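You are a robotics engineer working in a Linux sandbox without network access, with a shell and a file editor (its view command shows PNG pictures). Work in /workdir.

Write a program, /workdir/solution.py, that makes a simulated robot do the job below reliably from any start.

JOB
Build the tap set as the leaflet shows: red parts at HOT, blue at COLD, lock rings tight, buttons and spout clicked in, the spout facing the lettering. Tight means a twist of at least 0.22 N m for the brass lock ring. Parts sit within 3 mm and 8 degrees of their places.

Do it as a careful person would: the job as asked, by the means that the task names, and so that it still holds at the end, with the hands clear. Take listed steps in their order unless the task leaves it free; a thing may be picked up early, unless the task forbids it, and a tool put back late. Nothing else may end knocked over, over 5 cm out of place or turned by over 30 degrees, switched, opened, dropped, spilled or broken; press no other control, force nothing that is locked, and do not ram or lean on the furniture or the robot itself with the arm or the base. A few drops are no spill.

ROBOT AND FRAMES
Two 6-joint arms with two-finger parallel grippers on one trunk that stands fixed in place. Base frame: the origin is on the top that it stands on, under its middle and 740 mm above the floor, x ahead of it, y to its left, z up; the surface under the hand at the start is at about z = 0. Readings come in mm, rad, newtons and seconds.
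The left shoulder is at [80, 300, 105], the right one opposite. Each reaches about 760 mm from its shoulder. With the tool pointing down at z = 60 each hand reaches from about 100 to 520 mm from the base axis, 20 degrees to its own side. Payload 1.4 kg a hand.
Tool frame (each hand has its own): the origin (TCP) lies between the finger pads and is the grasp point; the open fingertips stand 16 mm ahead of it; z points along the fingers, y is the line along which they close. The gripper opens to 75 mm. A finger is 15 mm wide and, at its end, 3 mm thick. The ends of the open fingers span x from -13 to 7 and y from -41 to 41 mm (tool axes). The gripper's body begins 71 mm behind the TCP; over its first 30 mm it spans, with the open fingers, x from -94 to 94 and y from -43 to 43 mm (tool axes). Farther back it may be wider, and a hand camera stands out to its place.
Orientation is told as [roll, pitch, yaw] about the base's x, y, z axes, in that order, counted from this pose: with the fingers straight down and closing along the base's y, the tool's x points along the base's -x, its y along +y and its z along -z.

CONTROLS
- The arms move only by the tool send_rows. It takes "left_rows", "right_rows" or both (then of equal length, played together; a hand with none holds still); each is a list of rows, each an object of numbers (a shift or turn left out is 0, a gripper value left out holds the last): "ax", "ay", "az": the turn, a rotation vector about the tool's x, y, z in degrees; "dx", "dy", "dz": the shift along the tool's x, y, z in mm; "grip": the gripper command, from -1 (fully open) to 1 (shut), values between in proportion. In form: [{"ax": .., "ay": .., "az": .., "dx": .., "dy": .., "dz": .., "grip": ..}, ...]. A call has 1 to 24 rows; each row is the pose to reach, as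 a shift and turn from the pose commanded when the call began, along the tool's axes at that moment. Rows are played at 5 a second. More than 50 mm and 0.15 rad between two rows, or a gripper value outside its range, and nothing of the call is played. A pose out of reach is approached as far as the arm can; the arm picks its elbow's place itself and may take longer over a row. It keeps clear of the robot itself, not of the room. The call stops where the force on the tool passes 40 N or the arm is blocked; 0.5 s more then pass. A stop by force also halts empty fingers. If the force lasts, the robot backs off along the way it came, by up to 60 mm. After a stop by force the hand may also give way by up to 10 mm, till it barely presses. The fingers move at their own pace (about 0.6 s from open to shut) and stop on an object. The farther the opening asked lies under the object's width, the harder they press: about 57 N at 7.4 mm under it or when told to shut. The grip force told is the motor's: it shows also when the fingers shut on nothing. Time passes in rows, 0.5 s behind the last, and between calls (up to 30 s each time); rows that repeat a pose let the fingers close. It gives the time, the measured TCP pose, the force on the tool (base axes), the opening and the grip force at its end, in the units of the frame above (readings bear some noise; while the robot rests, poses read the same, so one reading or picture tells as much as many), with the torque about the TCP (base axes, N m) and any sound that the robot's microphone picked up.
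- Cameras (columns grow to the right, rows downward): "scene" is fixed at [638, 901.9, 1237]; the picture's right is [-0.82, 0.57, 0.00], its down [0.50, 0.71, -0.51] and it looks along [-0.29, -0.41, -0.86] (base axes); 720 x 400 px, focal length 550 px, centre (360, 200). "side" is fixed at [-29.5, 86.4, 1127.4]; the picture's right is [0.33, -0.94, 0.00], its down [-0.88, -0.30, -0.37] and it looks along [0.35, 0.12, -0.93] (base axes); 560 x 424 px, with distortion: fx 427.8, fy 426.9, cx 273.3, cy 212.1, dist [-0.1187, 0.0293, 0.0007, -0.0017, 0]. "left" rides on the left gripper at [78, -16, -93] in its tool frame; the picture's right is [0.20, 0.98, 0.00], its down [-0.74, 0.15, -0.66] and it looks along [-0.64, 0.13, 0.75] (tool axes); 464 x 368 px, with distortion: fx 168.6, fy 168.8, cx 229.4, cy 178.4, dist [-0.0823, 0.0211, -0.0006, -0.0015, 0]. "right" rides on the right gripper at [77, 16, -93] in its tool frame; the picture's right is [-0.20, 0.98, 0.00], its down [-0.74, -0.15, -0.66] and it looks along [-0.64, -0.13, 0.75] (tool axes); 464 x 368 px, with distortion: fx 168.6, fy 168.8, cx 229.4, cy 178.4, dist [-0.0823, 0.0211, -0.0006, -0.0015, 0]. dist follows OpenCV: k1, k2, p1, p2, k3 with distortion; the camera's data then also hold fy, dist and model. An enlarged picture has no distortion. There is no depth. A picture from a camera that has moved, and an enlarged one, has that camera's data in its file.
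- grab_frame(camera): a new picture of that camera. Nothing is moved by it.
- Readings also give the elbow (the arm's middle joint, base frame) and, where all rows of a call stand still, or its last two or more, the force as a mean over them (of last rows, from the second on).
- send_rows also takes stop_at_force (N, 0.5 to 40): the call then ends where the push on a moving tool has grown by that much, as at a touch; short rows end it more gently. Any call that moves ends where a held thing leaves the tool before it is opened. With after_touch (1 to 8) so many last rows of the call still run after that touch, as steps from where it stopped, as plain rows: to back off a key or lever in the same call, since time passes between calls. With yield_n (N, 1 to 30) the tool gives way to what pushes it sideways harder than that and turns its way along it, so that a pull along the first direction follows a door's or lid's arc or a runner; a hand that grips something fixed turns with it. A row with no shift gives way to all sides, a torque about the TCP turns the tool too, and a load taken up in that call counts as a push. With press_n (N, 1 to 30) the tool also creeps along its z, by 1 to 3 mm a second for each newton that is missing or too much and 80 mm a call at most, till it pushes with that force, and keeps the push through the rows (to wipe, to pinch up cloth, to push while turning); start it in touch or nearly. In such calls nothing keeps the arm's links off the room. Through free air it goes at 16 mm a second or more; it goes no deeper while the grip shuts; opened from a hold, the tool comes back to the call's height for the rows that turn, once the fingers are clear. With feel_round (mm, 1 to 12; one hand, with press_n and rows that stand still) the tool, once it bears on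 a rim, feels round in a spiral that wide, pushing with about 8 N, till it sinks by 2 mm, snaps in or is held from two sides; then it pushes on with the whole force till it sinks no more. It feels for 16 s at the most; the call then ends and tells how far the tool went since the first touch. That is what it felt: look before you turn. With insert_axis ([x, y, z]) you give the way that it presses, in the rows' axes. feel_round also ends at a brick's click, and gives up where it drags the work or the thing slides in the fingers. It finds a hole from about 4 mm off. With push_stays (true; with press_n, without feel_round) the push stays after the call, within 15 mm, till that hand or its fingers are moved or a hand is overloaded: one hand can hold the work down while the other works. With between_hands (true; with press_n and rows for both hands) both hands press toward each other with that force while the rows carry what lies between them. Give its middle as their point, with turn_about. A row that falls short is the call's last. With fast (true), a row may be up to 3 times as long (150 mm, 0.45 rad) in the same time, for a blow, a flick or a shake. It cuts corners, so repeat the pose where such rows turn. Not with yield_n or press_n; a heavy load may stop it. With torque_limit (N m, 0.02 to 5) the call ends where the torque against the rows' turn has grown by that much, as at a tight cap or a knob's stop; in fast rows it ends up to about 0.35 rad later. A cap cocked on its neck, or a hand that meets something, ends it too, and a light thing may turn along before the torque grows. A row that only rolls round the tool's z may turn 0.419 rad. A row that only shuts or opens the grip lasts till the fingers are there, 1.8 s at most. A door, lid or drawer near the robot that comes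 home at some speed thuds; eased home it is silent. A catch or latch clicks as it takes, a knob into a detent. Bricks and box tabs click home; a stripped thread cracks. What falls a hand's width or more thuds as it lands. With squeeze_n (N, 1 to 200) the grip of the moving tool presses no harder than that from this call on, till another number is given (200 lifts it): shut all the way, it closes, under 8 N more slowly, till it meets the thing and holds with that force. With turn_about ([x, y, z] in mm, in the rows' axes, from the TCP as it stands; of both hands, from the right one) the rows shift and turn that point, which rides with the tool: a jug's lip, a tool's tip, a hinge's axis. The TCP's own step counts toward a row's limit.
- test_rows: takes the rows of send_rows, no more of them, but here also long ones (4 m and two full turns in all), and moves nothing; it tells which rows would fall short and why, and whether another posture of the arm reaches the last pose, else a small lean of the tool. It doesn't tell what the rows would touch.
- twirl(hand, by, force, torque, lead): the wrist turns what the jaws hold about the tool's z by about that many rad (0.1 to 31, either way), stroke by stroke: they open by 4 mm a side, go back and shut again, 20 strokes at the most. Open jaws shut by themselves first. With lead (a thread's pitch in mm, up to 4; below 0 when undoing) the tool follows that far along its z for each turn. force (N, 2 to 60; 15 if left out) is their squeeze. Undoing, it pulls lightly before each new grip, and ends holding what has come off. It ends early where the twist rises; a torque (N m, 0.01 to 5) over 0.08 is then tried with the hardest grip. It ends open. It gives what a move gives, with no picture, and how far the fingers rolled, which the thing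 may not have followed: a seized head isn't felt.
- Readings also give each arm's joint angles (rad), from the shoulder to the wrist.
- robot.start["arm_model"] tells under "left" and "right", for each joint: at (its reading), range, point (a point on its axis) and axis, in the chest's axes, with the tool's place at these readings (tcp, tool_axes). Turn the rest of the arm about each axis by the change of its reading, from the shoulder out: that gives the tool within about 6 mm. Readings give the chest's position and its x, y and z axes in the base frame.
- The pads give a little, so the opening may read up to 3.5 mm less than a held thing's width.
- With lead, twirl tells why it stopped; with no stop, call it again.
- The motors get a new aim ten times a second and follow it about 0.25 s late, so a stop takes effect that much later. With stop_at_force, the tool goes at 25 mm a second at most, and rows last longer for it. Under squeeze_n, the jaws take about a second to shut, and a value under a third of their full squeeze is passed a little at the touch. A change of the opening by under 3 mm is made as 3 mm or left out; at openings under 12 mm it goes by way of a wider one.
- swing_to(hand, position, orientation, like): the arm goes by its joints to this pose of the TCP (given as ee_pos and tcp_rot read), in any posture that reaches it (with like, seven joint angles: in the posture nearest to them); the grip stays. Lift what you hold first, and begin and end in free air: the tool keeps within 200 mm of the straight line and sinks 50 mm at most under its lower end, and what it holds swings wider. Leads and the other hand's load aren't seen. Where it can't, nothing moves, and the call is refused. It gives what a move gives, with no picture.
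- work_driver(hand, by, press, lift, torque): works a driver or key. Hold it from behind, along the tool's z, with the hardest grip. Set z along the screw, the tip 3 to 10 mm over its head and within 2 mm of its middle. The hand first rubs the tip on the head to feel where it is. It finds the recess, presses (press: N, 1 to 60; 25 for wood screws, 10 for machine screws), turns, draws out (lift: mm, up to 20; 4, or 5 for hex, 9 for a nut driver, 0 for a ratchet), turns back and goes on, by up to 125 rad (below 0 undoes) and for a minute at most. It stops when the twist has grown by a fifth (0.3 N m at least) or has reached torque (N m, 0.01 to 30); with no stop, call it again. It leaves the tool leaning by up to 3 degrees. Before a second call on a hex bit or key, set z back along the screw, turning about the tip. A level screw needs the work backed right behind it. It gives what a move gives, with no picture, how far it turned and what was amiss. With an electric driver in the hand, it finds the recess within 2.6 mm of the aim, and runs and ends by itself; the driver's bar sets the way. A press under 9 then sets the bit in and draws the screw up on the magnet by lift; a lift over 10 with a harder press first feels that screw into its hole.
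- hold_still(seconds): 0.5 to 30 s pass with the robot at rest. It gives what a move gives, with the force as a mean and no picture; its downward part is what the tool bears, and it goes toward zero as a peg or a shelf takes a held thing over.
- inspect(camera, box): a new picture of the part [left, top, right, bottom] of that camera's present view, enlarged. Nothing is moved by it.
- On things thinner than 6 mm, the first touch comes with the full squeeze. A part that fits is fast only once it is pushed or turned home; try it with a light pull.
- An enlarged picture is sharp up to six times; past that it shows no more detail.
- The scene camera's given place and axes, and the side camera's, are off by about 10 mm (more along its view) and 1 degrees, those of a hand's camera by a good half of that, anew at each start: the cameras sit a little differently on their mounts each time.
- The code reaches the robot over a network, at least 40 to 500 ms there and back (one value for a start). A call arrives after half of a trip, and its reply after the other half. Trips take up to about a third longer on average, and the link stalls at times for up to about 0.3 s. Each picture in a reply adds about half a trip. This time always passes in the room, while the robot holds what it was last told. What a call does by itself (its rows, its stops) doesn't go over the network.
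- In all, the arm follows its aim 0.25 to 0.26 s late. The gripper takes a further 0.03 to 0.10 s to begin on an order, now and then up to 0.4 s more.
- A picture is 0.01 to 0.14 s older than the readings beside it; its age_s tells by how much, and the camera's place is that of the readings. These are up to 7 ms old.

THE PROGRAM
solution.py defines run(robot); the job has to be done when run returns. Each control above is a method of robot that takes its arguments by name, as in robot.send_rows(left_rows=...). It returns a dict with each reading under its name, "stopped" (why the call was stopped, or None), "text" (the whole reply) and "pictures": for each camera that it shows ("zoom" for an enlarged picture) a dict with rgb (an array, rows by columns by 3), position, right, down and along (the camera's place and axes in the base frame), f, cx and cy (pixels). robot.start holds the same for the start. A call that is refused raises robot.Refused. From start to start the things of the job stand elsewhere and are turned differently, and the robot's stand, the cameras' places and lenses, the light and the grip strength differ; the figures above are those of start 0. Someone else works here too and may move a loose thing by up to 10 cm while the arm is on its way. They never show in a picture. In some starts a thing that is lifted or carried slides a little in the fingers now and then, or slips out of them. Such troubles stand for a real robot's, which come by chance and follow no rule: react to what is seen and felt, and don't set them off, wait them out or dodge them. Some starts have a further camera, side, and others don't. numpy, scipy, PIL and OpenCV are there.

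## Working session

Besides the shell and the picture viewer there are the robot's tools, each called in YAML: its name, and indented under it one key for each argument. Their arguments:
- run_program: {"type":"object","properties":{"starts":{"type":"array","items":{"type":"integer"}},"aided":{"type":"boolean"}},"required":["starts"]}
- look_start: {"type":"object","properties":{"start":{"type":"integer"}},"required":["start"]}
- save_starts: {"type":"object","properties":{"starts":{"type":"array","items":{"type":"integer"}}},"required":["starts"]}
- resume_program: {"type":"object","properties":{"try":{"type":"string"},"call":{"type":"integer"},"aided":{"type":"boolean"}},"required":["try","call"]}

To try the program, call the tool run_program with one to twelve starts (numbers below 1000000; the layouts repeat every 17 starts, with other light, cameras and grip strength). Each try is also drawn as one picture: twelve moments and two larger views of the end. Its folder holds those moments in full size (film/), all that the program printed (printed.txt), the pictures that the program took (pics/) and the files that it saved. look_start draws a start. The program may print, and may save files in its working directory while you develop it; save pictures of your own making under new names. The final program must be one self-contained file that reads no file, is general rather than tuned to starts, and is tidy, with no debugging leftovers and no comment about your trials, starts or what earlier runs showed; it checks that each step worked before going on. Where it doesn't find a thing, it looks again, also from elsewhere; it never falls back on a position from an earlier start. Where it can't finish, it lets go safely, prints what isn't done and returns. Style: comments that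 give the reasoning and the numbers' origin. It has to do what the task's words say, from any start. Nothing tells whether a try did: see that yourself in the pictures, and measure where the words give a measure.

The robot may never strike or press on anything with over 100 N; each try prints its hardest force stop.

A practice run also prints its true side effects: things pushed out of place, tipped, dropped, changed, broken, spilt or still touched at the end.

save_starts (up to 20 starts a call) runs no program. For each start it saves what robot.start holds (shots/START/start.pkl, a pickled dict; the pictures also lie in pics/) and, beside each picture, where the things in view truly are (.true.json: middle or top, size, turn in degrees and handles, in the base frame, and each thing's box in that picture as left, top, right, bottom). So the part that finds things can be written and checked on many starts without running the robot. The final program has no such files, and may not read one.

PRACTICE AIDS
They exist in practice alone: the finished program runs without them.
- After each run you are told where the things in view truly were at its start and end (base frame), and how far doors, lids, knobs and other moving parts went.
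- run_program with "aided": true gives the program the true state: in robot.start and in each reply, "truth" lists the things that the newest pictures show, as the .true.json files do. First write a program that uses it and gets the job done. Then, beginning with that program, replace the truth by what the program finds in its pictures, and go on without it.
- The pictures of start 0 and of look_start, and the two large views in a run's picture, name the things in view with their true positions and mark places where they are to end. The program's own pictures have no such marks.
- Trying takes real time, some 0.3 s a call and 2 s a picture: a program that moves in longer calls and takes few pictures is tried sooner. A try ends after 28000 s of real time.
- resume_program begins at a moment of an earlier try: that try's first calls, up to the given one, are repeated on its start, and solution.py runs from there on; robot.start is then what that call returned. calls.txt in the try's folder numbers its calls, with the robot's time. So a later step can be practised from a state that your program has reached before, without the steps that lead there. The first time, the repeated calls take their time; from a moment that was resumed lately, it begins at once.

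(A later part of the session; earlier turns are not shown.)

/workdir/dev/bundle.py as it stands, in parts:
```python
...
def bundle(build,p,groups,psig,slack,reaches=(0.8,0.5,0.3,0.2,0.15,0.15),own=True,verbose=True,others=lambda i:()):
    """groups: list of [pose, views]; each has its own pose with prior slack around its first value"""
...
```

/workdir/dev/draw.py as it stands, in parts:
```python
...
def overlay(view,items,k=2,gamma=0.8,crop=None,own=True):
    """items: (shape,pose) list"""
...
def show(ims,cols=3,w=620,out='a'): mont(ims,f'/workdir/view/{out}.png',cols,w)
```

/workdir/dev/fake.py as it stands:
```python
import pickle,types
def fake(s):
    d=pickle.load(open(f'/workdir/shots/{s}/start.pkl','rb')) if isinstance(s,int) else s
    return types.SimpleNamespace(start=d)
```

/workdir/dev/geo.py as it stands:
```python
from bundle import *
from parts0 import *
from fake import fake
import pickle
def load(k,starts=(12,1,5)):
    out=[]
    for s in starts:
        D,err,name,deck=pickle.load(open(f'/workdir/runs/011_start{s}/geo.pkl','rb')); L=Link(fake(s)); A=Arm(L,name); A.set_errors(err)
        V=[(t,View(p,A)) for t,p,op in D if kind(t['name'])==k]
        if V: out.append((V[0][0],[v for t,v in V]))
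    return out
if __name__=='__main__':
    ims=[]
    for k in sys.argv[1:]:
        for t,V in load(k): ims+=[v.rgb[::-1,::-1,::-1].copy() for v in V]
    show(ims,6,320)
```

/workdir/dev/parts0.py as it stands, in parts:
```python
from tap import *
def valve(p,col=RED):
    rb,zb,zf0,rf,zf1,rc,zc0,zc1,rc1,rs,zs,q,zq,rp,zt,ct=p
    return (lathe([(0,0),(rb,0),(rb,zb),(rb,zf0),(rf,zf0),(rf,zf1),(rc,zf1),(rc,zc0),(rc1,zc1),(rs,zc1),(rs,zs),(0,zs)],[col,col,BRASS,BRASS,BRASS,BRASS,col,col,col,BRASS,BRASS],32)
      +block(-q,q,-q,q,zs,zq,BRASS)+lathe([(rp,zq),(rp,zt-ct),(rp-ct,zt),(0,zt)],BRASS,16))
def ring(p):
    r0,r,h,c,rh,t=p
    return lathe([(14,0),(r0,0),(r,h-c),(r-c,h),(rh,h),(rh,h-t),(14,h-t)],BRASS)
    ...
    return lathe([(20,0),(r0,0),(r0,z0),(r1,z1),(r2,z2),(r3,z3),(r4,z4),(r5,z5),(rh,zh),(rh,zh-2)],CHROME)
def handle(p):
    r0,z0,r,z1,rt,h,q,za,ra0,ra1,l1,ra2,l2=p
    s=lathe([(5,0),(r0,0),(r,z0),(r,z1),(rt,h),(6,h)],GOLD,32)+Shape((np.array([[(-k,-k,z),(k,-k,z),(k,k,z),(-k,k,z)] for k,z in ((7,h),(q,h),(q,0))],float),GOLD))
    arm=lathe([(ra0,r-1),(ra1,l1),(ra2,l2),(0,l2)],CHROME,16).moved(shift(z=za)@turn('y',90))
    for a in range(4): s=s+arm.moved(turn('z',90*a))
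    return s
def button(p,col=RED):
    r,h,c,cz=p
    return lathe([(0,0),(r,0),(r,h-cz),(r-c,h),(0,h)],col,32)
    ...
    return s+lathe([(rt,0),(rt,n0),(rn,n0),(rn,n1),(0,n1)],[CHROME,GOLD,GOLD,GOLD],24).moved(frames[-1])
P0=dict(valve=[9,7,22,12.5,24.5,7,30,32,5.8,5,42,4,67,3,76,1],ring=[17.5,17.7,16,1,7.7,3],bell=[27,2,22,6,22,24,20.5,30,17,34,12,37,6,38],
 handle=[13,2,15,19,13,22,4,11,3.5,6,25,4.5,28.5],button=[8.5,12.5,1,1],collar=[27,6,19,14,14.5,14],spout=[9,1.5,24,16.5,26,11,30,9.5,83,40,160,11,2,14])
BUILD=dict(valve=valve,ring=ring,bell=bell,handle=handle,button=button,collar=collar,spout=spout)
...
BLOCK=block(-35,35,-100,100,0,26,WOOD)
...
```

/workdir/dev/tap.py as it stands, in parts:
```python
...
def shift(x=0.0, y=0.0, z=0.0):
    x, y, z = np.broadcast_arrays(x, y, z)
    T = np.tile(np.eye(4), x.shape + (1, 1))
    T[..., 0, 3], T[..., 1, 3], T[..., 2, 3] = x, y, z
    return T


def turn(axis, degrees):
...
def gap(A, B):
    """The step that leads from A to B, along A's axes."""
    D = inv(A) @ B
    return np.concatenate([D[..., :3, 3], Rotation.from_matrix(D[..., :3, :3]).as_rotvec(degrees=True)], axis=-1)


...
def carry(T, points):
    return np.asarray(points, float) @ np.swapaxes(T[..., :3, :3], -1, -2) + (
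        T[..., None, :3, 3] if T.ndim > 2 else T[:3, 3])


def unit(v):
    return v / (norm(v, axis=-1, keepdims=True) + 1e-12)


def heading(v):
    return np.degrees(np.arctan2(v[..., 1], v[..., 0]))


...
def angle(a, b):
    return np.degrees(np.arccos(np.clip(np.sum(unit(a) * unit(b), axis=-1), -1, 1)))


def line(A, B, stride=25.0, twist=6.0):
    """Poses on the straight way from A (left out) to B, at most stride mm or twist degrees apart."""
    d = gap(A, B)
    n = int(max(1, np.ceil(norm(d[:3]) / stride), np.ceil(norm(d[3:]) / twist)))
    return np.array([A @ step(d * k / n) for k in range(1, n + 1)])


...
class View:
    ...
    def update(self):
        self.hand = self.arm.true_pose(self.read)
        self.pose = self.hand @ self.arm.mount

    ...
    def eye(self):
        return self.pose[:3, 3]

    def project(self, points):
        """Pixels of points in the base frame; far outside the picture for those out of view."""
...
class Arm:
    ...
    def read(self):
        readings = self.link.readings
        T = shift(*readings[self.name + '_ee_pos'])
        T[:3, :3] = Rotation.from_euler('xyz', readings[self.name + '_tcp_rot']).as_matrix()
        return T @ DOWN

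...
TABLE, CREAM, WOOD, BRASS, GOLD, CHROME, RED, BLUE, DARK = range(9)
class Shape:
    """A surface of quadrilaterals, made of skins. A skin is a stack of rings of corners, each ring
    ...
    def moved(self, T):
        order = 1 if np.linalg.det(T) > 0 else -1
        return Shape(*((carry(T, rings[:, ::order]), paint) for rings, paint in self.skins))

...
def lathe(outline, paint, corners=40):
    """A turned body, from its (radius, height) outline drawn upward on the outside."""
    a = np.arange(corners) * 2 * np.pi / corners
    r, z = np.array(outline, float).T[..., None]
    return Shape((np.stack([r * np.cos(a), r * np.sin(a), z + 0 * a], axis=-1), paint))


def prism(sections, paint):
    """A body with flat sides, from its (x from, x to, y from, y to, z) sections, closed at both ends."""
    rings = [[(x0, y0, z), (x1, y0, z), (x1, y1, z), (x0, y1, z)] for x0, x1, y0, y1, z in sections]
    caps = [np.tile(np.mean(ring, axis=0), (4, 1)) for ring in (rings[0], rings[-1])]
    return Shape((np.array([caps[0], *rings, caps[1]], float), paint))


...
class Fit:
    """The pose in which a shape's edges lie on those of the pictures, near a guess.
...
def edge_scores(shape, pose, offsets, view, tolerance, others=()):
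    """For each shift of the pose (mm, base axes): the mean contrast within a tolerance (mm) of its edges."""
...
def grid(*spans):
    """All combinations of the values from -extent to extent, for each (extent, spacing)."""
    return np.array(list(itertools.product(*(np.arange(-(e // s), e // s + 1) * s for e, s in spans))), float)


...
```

View /workdir/view/a.png

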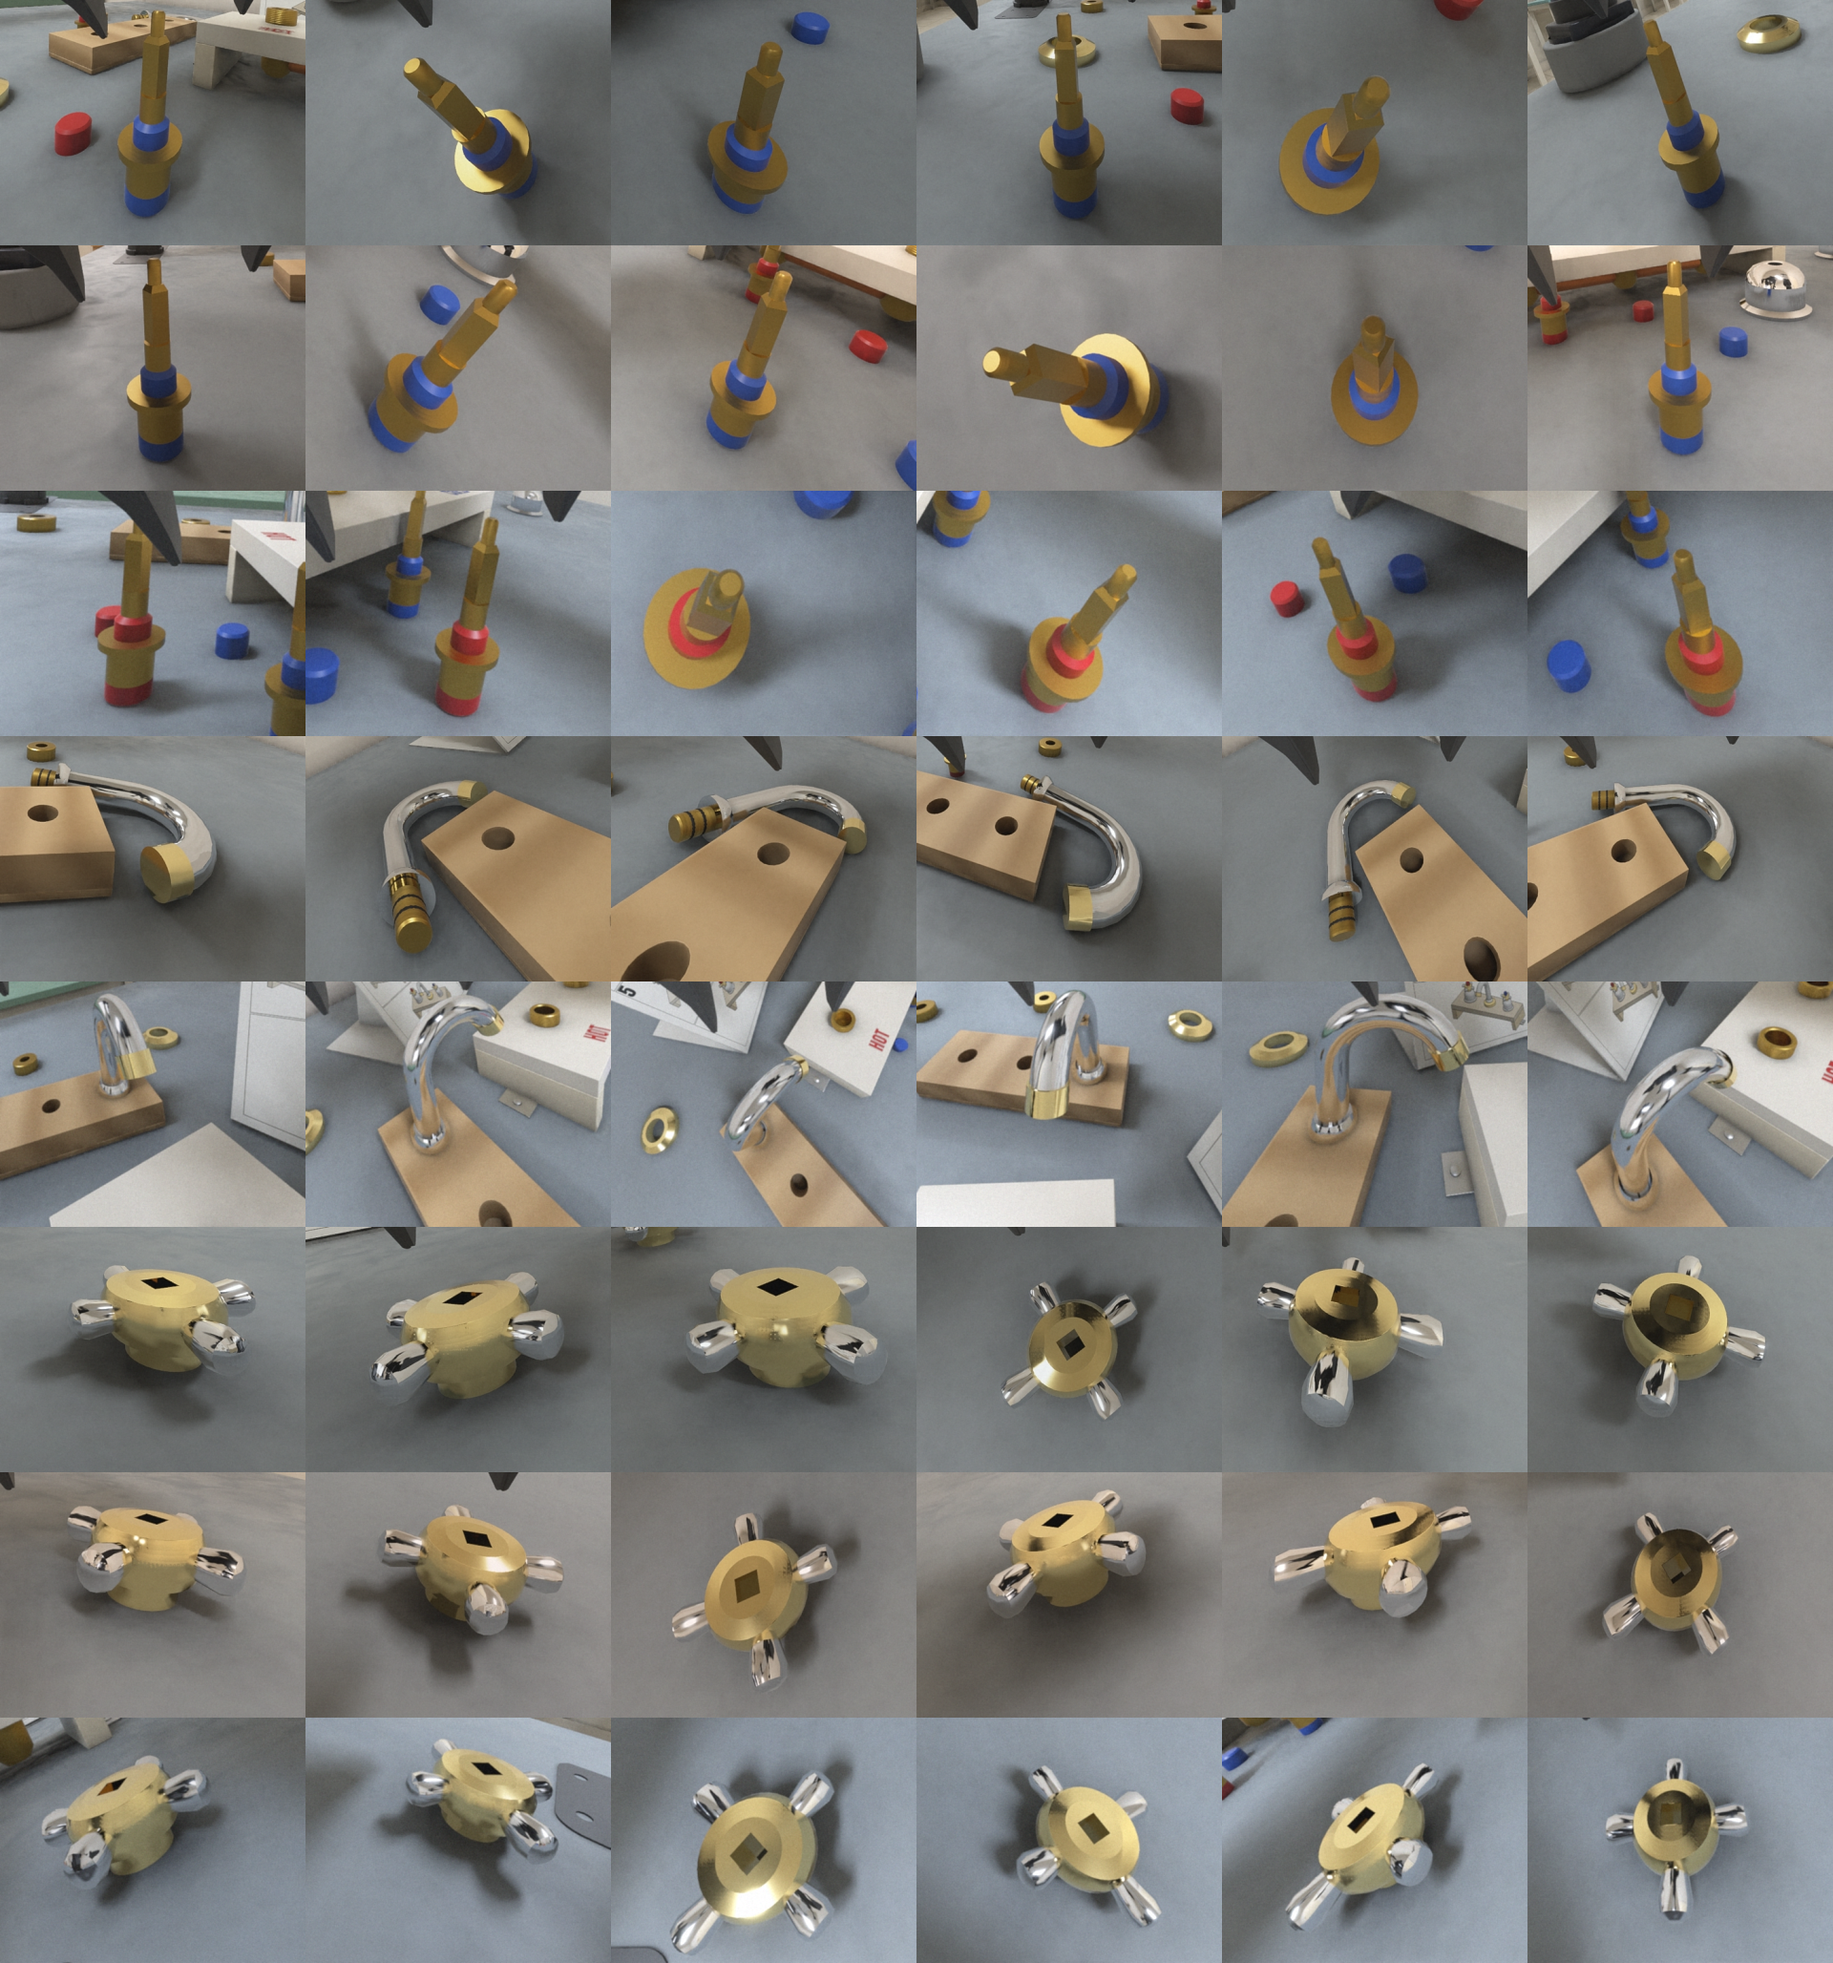

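```bash
cd /workdir/dev; python3 - <<'E'
s=open('parts0.py').read()
a=s.index('def valve'); b=s.index('def ring')
s=s[:a]+'''def valve(p,col=RED):
    rb,zb,zf0,rf,zf1,rc,zc0,zc1,rc1,rs,zs,q,zq,rp,zt,ct,cb,zq1,q1=p
    return (lathe([(0,0),(rb-cb,0),(rb,cb),(rb,zb),(rb,zf0),(rf,zf0),(rf,zf1),(rc,zf1),(rc,zc0),(rc1,zc1),(rs,zc1),(rs,zs),(0,zs)],[col,col,col,BRASS,BRASS,BRASS,BRASS,col,col,col,BRASS,BRASS],32)
      +prism([(-q,q,-q,q,zs),(-q,q,-q,q,zq),(-q1,q1,-q1,q1,zq1)],BRASS)+lathe([(rp,zq1),(rp,zt-ct),(rp-ct,zt),(0,zt)],BRASS,16))
'''+s[b:]
a=s.index('def handle'); b=s.index('def button')
s=s[:a]+'''def handle(p):
    r0,z0,r1,z1,r2,z2,r3,z3,r4,z4,r5,h,q,za,ra0,ra1,l1,ra2,l2=p
    s=lathe([(5,0),(r0,0),(r0,z0),(r1,z1),(r2,z2),(r3,z3),(r4,z4),(r5,h),(6,h)],GOLD,32)+Shape((np.array([[(-k,-k,z),(k,-k,z),(k,k,z),(-k,k,z)] for k,z in ((6,h),(q,h),(q,0))],float),GOLD))
    arm=lathe([(ra0,13),(ra1,l1),(ra2,l2),(0,l2+.5)],CHROME,16).moved(shift(z=za)@turn('y',90))
    for a in range(4): s=s+arm.moved(turn('z',90*a))
    return s
'''+s[b:]
s=s.replace("valve=[9,7,22,12.5,24.5,7,30,32,5.8,5,42,4,67,3,76,1]","valve=[9,8,22,12.5,24.5,7,31,33,5.8,5,42,3.7,64,2.7,76,.8,1,66,2.8]")
s=s.replace("handle=[13,2,15,19,13,22,4,11,3.5,6,25,4.5,28.5]","handle=[10,4,13,8,14.5,13,14.3,17,13,20,8.5,22,4,14,3.3,5,24.5,3,28]")
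open('parts0.py','w').write(s)
E
cat > geo2.py <<'E'
from geo import *
import json,os
PF='/workdir/dev/dims.json'; P=dict(P0); 
if os.path.exists(PF): P.update(json.load(open(PF)))
def start_pose(k,t,V,sh):
    T=shift(*t['centre'][:2],0)@turn('z',t['yaw'])
    if k=='spout':
        c=np.array(t['centre'],float); best=[]
        for yaw in range(0,360,10):
            for Rr in ([turn('x',90),turn('x',-90)] if t['tilt']>45 else [np.eye(4)]):
                G=shift(*c)@turn('z',yaw)@Rr@shift(*-sh.middle); offs=grid((15,3),(15,3),(6,3)); sc=sum(edge_scores(sh,G,offs,v,2.5) for v in V); best.append((sc.max(),shift(*offs[sc.argmax()])@G))
        return max((Fit(sh,g,V,[5]*6,(4,3,2,1,.5)) for s,g in sorted(best,key=lambda x:-x[0])[:4]),key=lambda f:f.quality).pose
    offs=grid((10,1),(10,1),(0,1)); sc=sum(edge_scores(sh,T,offs,v,1.) for v in V); T=shift(*offs[sc.argmax()])@T
    return Fit(sh,T,V,[3,3,1,.1,.1,2],(1.5,1,.6)).pose
if __name__=='__main__':
  ims=[]
  for k in sys.argv[1:]:
    b=BUILD[k]; G=[]; sh=b(P[k])
    for t,V in load(k):
        T=start_pose(k,t,V,sh); print(k,t['centre'],t['yaw'],T[:3,3],heading(T[:,0]).round(1))
        G+=[[T,[v]] for v in V]
    first=[g[0] for g in G]
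    p=bundle(b,P[k],G,1.5,[.6,.6,.6,.15,.15,.3] if k!='spout' else [1,1,1,.6,.6,.6],(1.2,1,.8,.6,.5,.4,.3,.25,.2,.15,.15),verbose=False); print(k,p); P[k]=list(np.round(p,2))
    d=np.array([gap(f,g[0]) for f,g in zip(first,G)]); print('  pose shifts',d.mean(0),d.std(0),'z',np.mean([g[0][2,3] for g in G]))
    sh=b(p); ims+=[overlay(g[1][0],[(sh,g[0])],k=2,crop=1.15)[::-1,::-1].copy() for g in (G[::3] if len(G)>12 else G[::2])][:4]
  json.dump(P,open(PF+'.new','w')); show(ims,4,480)
E
python3 geo2.py valve handle spout
```

```text
valve [184.0, -67.0, 38.0] 91.0 [181.09 -69.31   0.28] 89.7
valve [149.0, -157.0, 38.0] 38.0 [ 147.56 -157.27    2.42] 31.7
valve [218.0, -254.0, 38.0] 57.0 [ 209.66 -250.5     0.2 ] 61.0
valve [ 8.88  7.08 24.28 12.55 24.28  7.01 31.21 33.33  4.97  4.98 43.3   3.53 63.36  2.59 75.33  0.79 -0.03 66.    2.8 ]
  pose shifts [ 0.04  0.08  0.13  0.13 -0.02  0.04] [0.78 0.61 0.88 0.19 0.21 0.32] z 1.0986710388243432
handle [315.0, -560.0, 11.0] 59.0 [ 310.02 -558.36   -1.82] 60.0
handle [148.0, -547.0, 11.0] -168.0 [ 146.31 -544.38    2.75] -168.1
handle [119.0, -426.0, 11.0] 139.0 [ 112.21 -420.74    1.62] 139.9
handle [10.58  0.01 16.83 10.2  15.08 21.08 15.08 21.07 15.1  21.09  8.5  22.12  3.81 13.99 -0.21  5.03 27.11  5.06 27.07]
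  pose shifts [-0.04  0.09 -0.03  0.25 -0.42 -0.12] [0.93 0.83 0.61 0.22 0.39 0.47] z 0.8116804312691964
spout [454.0, 78.0, 14.0] 164.0 [397.94 134.48  13.9 ] 70.5
spout [361.0, -78.0, 72.0] -10.0 [361.83 -32.6    4.97] 81.0
spout [  8.82   0.07  20.88  15.33  20.9   10.42  23.23  10.48  81.12  39.6  148.14  10.75  12.05  27.24]
  pose shifts [ 0.71  0.58  1.69  0.96 -0.12 -1.05] [1.68 2.04 1.96 0.87 1.54 0.93] z 10.096692259163182
```

View /workdir/view/a.png

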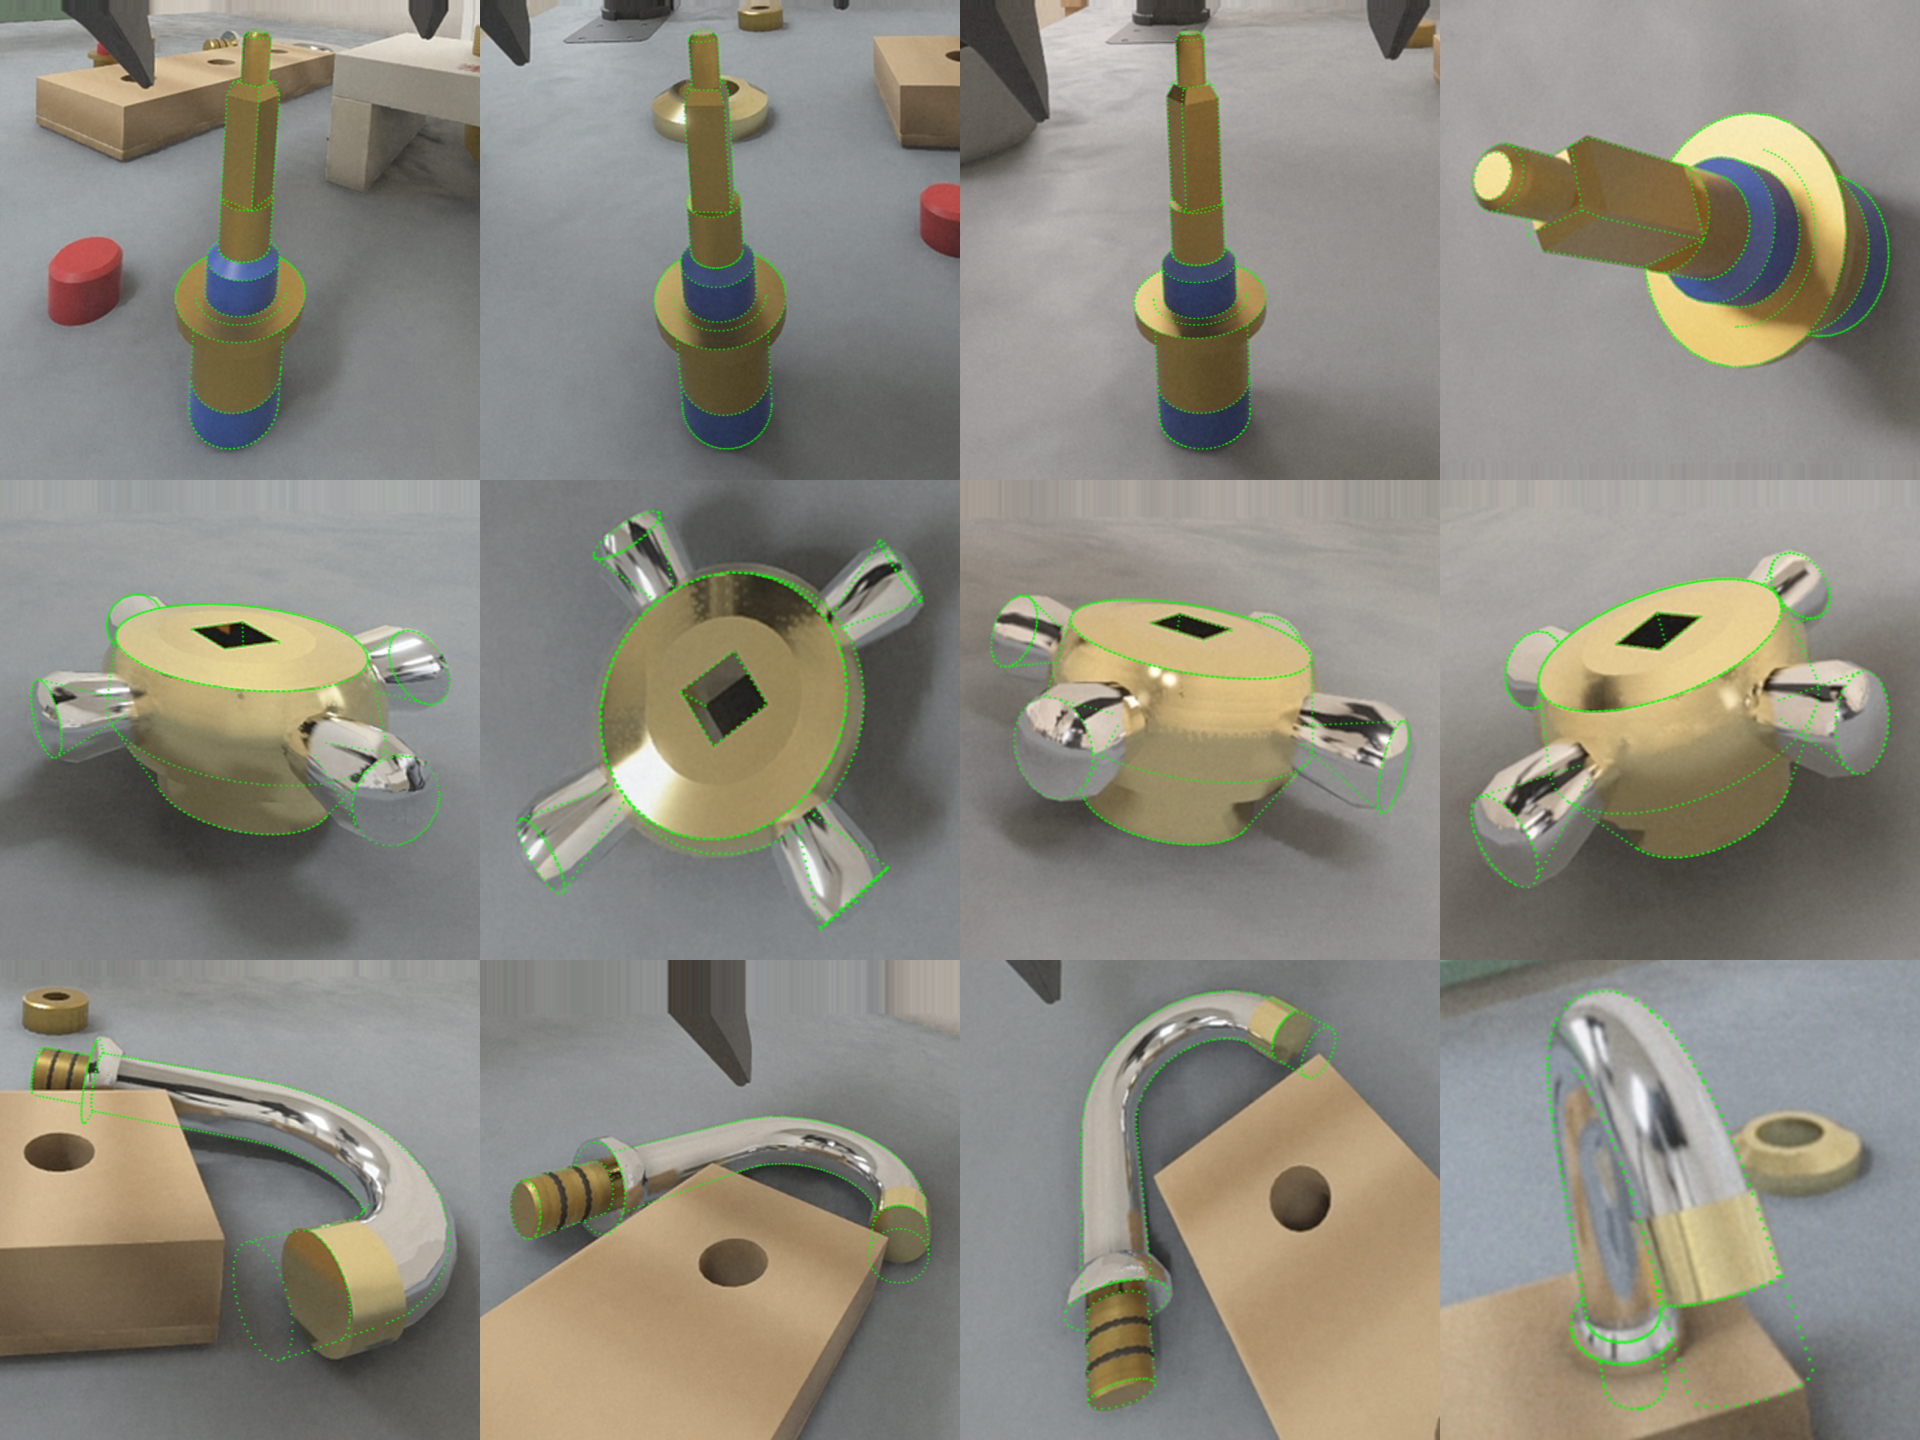

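```bash
cd /workdir/dev; cat > geo3.py <<'E'
from geo2 import *
def unwarp(v,T,R,Z,k=12,z0=-6):
    e=carry(inv(T),v.eye); u=unit(np.array([-e[1],e[0],0]))
    r,z=np.meshgrid(np.arange(-R,R,1/k),np.arange(Z,z0,-1/k)); X=carry(T,(r[...,None]*u+z[...,None]*UP).reshape(-1,3))
    U=v.project(X).reshape(r.shape+(2,)).astype(np.float32); im=cv2.remap(v.rgb[...,::-1].copy(),U,None,cv2.INTER_CUBIC)
    im=(np.clip((im/255.)**.85*1.15,0,1)*255).astype(np.uint8); o=im.copy()
    for a in range(-R//5*5+5,R,5): cv2.line(o,(int((a+R)*k),0),(int((a+R)*k),im.shape[0]),(0,255,0) if a else (0,0,255),1); cv2.putText(im,str(a),(int((a+R)*k),10),0,.35,(0,255,255))
    for b in range(0,Z,5): cv2.line(o,(0,int((Z-b)*k)),(im.shape[1],int((Z-b)*k)),(0,255,0) if b else (0,0,255),1); cv2.putText(im,str(b),(0,int((Z-b)*k)),0,.35,(0,255,255))
    im=cv2.addWeighted(im,.7,o,.3,0); cv2.putText(im,'el %d'%(90-angle(e-[0,0,Z/2],UP)),(20,im.shape[0]-5),0,.5,(0,255,255))
    return im
if __name__=='__main__':
    ims=[]
    for k in sys.argv[1:]:
        sh=BUILD[k](P[k]); A=[]
        for t,V in load(k):
            T=start_pose(k,t,V,sh)
            for v in V: A.append((v.eye[2]/norm(v.eye-T[:3,3]),v,Fit(sh,T,[v],[1,1,1,.15,.15,.5],(1,.7,.5)).pose))
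        A.sort(key=lambda a:a[0]); R=int(max(sh.high[0]+3,12)); 
        ims+=[unwarp(v,T,R,int(sh.high[2])+10,k=640//(2*R),z0=-10) for _,v,T in A[:2]+A[-1:]][:2]+[A[-2][1].rgb[::-1,::-1,::-1].copy()]
    show(ims,3,640)
E
python3 geo3.py handle bell collar ring
```

```text
(no output)
```

View /workdir/view/a.png

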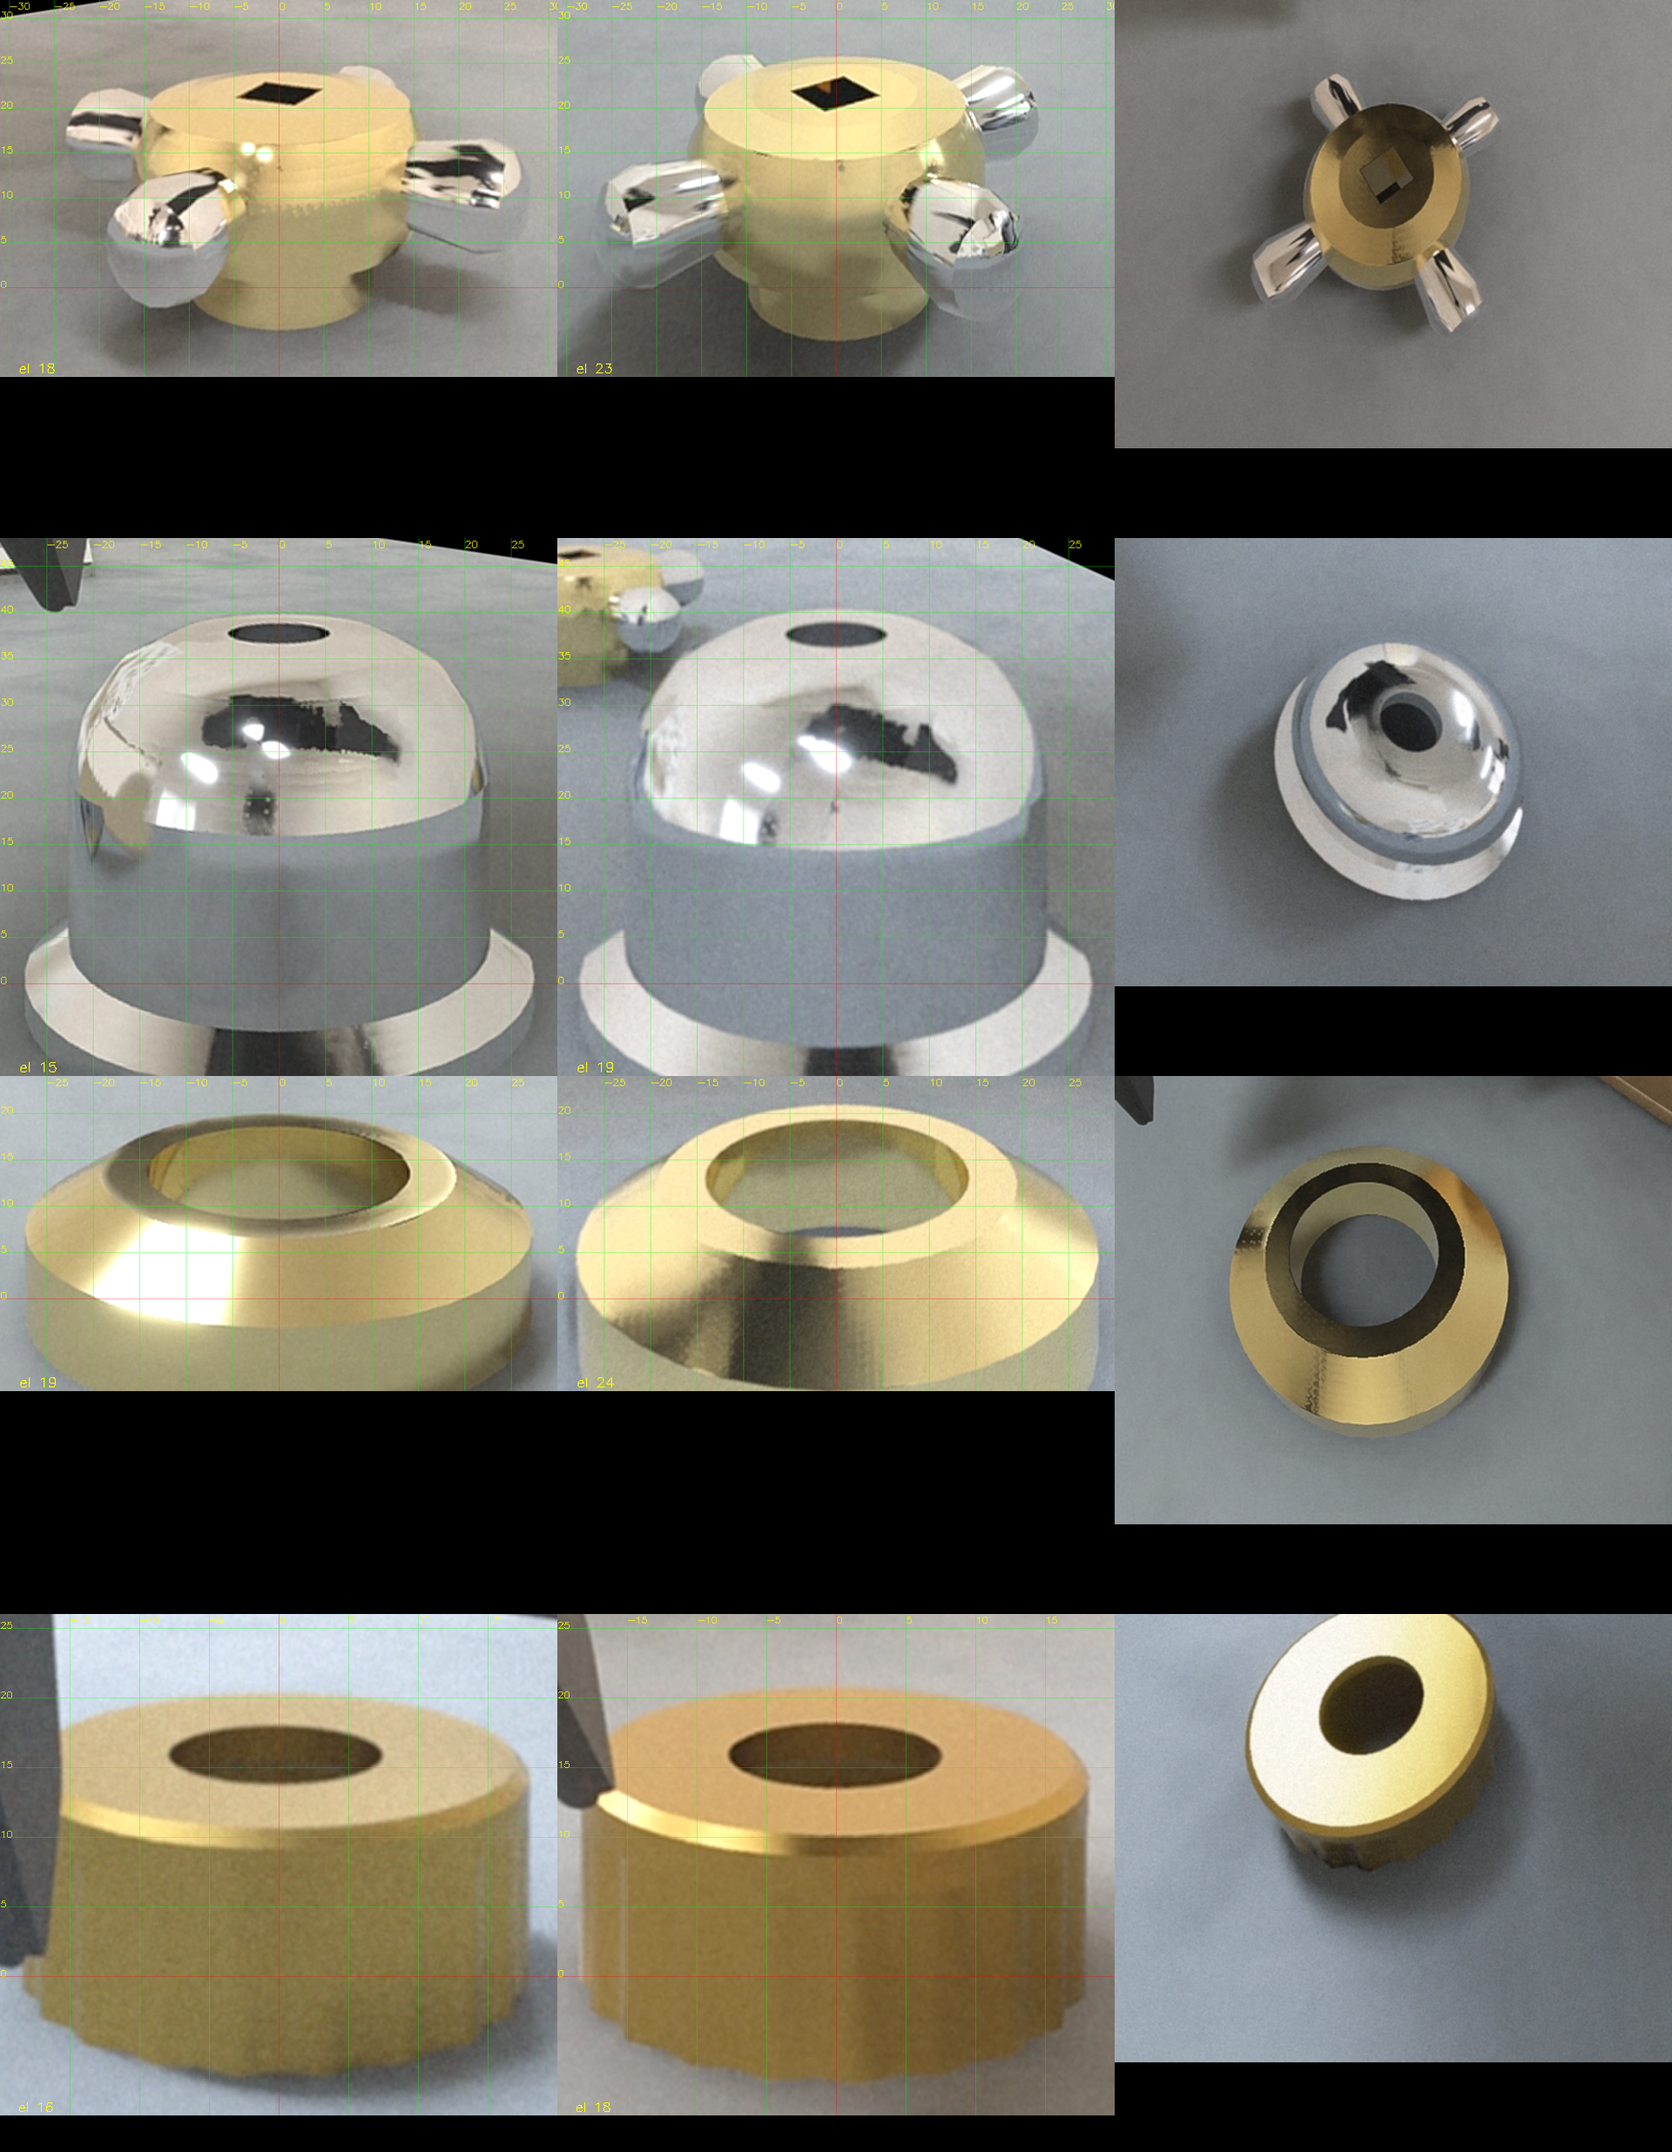

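```bash
cd /workdir/dev; python3 - <<'E'
s=open('parts0.py').read()
a=s.index('P0=dict('); b=s.index('BUILD=')
s=s[:a]+'''P0=dict(valve=[9,7.6,22,12.5,25,7,31.9,34,5,5,44,3.5,64,2.6,76,.8,.8,66.3,2.6],ring=[17.6,18,16,1,7.55,3],bell=[27,2,22.4,4.5,22.2,22,21,27.5,18,32.5,12.5,36.8,5.5,38],
 handle=[10,4,14,6,16.3,11,16.2,15.5,14.6,20.7,9,22,3.8,12.8,4,6,24,4,28],button=[8.5,12.5,1,1],collar=[27,7,19,13.6,14.1,13.6],spout=[8.8,1.2,21,15.5,23,10.5,27,10.5,81,40,150,10.8,0,12])
FREE=dict(valve=[0,1,3,4,5,6,7,9,11,12,13],ring=[0,1,3,4],bell=[0,1,2,3,4,6,8,10,12],handle=[0,2,4,6,8,9,10,12,13,14,15,17,18],button=[0,2,3],collar=[0,1,2,3,4,5],spout=[0,2,3,7,8,9,10,11,13])
'''+s[b:]
open('parts0.py','w').write(s)
s=open('geo2.py').read()
s=s.replace("p=bundle(b,P[k],G,1.5,[.6,.6,.6,.15,.15,.3] if k!='spout' else [1,1,1,.6,.6,.6],(1.2,1,.8,.6,.5,.4,.3,.25,.2,.15,.15),verbose=False)","sg=np.zeros(len(P[k])); sg[FREE[k]]=1\n    for g in G: g[0]=Fit(sh,g[0],g[1],[1.5,1.5,1.5,.15,.15,.5],(1,.7,.5,.3),others=oth(g[0])).pose\n    p=bundle(b,P[k],G,sg,[.8,.8,.8,.15,.15,.3] if k!='spout' else [1,1,1,.6,.6,.6],(.3,.3,.25,.2,.2,.15,.15) if k!='spout' else (1,.8,.6,.5,.4,.3,.3,.2),verbose=False,others=lambda i:oth(G[i][0]))")
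s=s.replace("if __name__=='__main__':","def oth(T): return [(BLOCK,shift(342-4,69,0)@turn('z',-2+90))] if abs(T[1,3]-134)<10 else [(BLOCK,shift(304-4,-27+5,0)@turn('z',-10+90))] if abs(T[1,3]+32)<10 and T[0,3]>340 else []\nif __name__=='__main__':",1)
s=s.replace("[:4]\n","[:4]\n",1)
open('geo2.py','w').write(s)
E
python3 geo2.py valve handle spout bell ring collar button
```

```text
valve [184.0, -67.0, 38.0] 91.0 [181.02 -69.2   -0.31] 89.8
valve [149.0, -157.0, 38.0] 38.0 [ 147.84 -157.06    1.72] 36.2
valve [218.0, -254.0, 38.0] 57.0 [ 209.75 -250.59   -0.35] 60.3
valve [ 8.88  7.87 22.   12.47 24.99  6.99 31.92 34.07  5.    4.97 44.    3.5  63.84  2.58 76.    0.8   0.8  66.3   2.6 ]
  pose shifts [-0.14  0.15  0.44  0.18  0.13  0.07] [0.79 0.66 0.97 0.23 0.37 0.88] z 0.7947925914551168
handle [315.0, -560.0, 11.0] 59.0 [ 310.55 -558.34   -1.6 ] 59.0
handle [148.0, -547.0, 11.0] -168.0 [ 146.39 -543.86    2.99] -167.3
handle [119.0, -426.0, 11.0] 139.0 [ 112.02 -420.63    2.  ] 139.4
handle [10.13  4.   13.76  6.   16.65 11.   16.8  15.5  14.78 20.95  9.   22.    3.73 13.97  3.93  5.62 24.    4.93 26.52]
  pose shifts [ 0.11  0.51  1.45  0.4  -0.25  0.27] [1.77 1.54 1.12 0.3  0.47 0.88] z 2.565492372619087
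spout [454.0, 78.0, 14.0] 164.0 [400.51 132.73  14.83] 71.6
spout [361.0, -78.0, 72.0] -10.0 [360.52 -33.02   5.75] 80.8
spout [  8.86   1.2   21.01  16.31  23.    10.5   27.    10.54  81.68  39.48 148.34  11.99   0.    14.34]
  pose shifts [ 0.25  0.87 -0.6   0.49 -0.09 -0.07] [1.32 1.82 1.52 0.96 0.63 0.72] z 10.246527973219653
bell [295.0, -435.0, 19.0] -76.0 [ 290.13 -432.76   -0.58] -76.6
bell [231.0, -293.0, 19.0] -81.0 [ 229.89 -293.31   -0.28] -81.0
bell [295.0, -681.0, 19.0] 1.0 [ 292.86 -674.81    0.69] 3.3
bell [27.02  2.91 22.42  5.85 22.54 22.   20.84 27.5  18.75 32.5  13.61 36.8   5.47 38.  ]
  pose shifts [-0.36  0.06  0.07 -0.02  0.26 -0.05] [0.81 1.12 0.65 0.28 0.39 0.24] z 0.01565086009676714
ring [180.0, 238.0, 8.0] 177.0 [179.   235.89  -1.12] 176.2
ring [249.0, 191.0, 8.0] -28.0 [247.47 189.95   0.93] -28.7
ring [121.0, 89.0, 8.0] 89.0 [110.41  90.17   3.41] 86.8
ring [17.78 18.24 16.    1.04  7.72  3.  ]
  pose shifts [-0.23  0.27 -0.65  0.24  0.08  0.15] [1.5  1.03 0.78 0.2  0.42 0.12] z 0.4288987342883993
collar [163.0, 66.0, 7.0] -89.0 [159.79  64.94   1.06] -90.5
collar [491.0, 47.0, 7.0] 152.0 [481.22  52.37  -2.26] 154.2
collar [26.82  8.89 18.86 13.95 14.03 13.96]
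  pose shifts [ 0.9   0.4   0.97  0.1   0.13 -0.1 ] [1.36 1.2  0.52 0.31 0.37 0.26] z 0.37684057760890927
button [235.0, -171.0, 6.0] -6.0 [ 231.07 -172.13   -0.7 ] -9.7
button [194.0, -221.0, 6.0] 89.0 [ 192.3  -220.73    0.81] 81.6
button [209.0, -193.0, 6.0] -142.0 [ 200.28 -190.54   -0.34] -138.7
button [ 8.53 12.5   1.27  1.53]
  pose shifts [-0.07  0.09 -0.12 -0.01  0.03 -0.01] [0.79 0.84 0.75 0.1  0.12 0.03] z -0.2016287865740686
```

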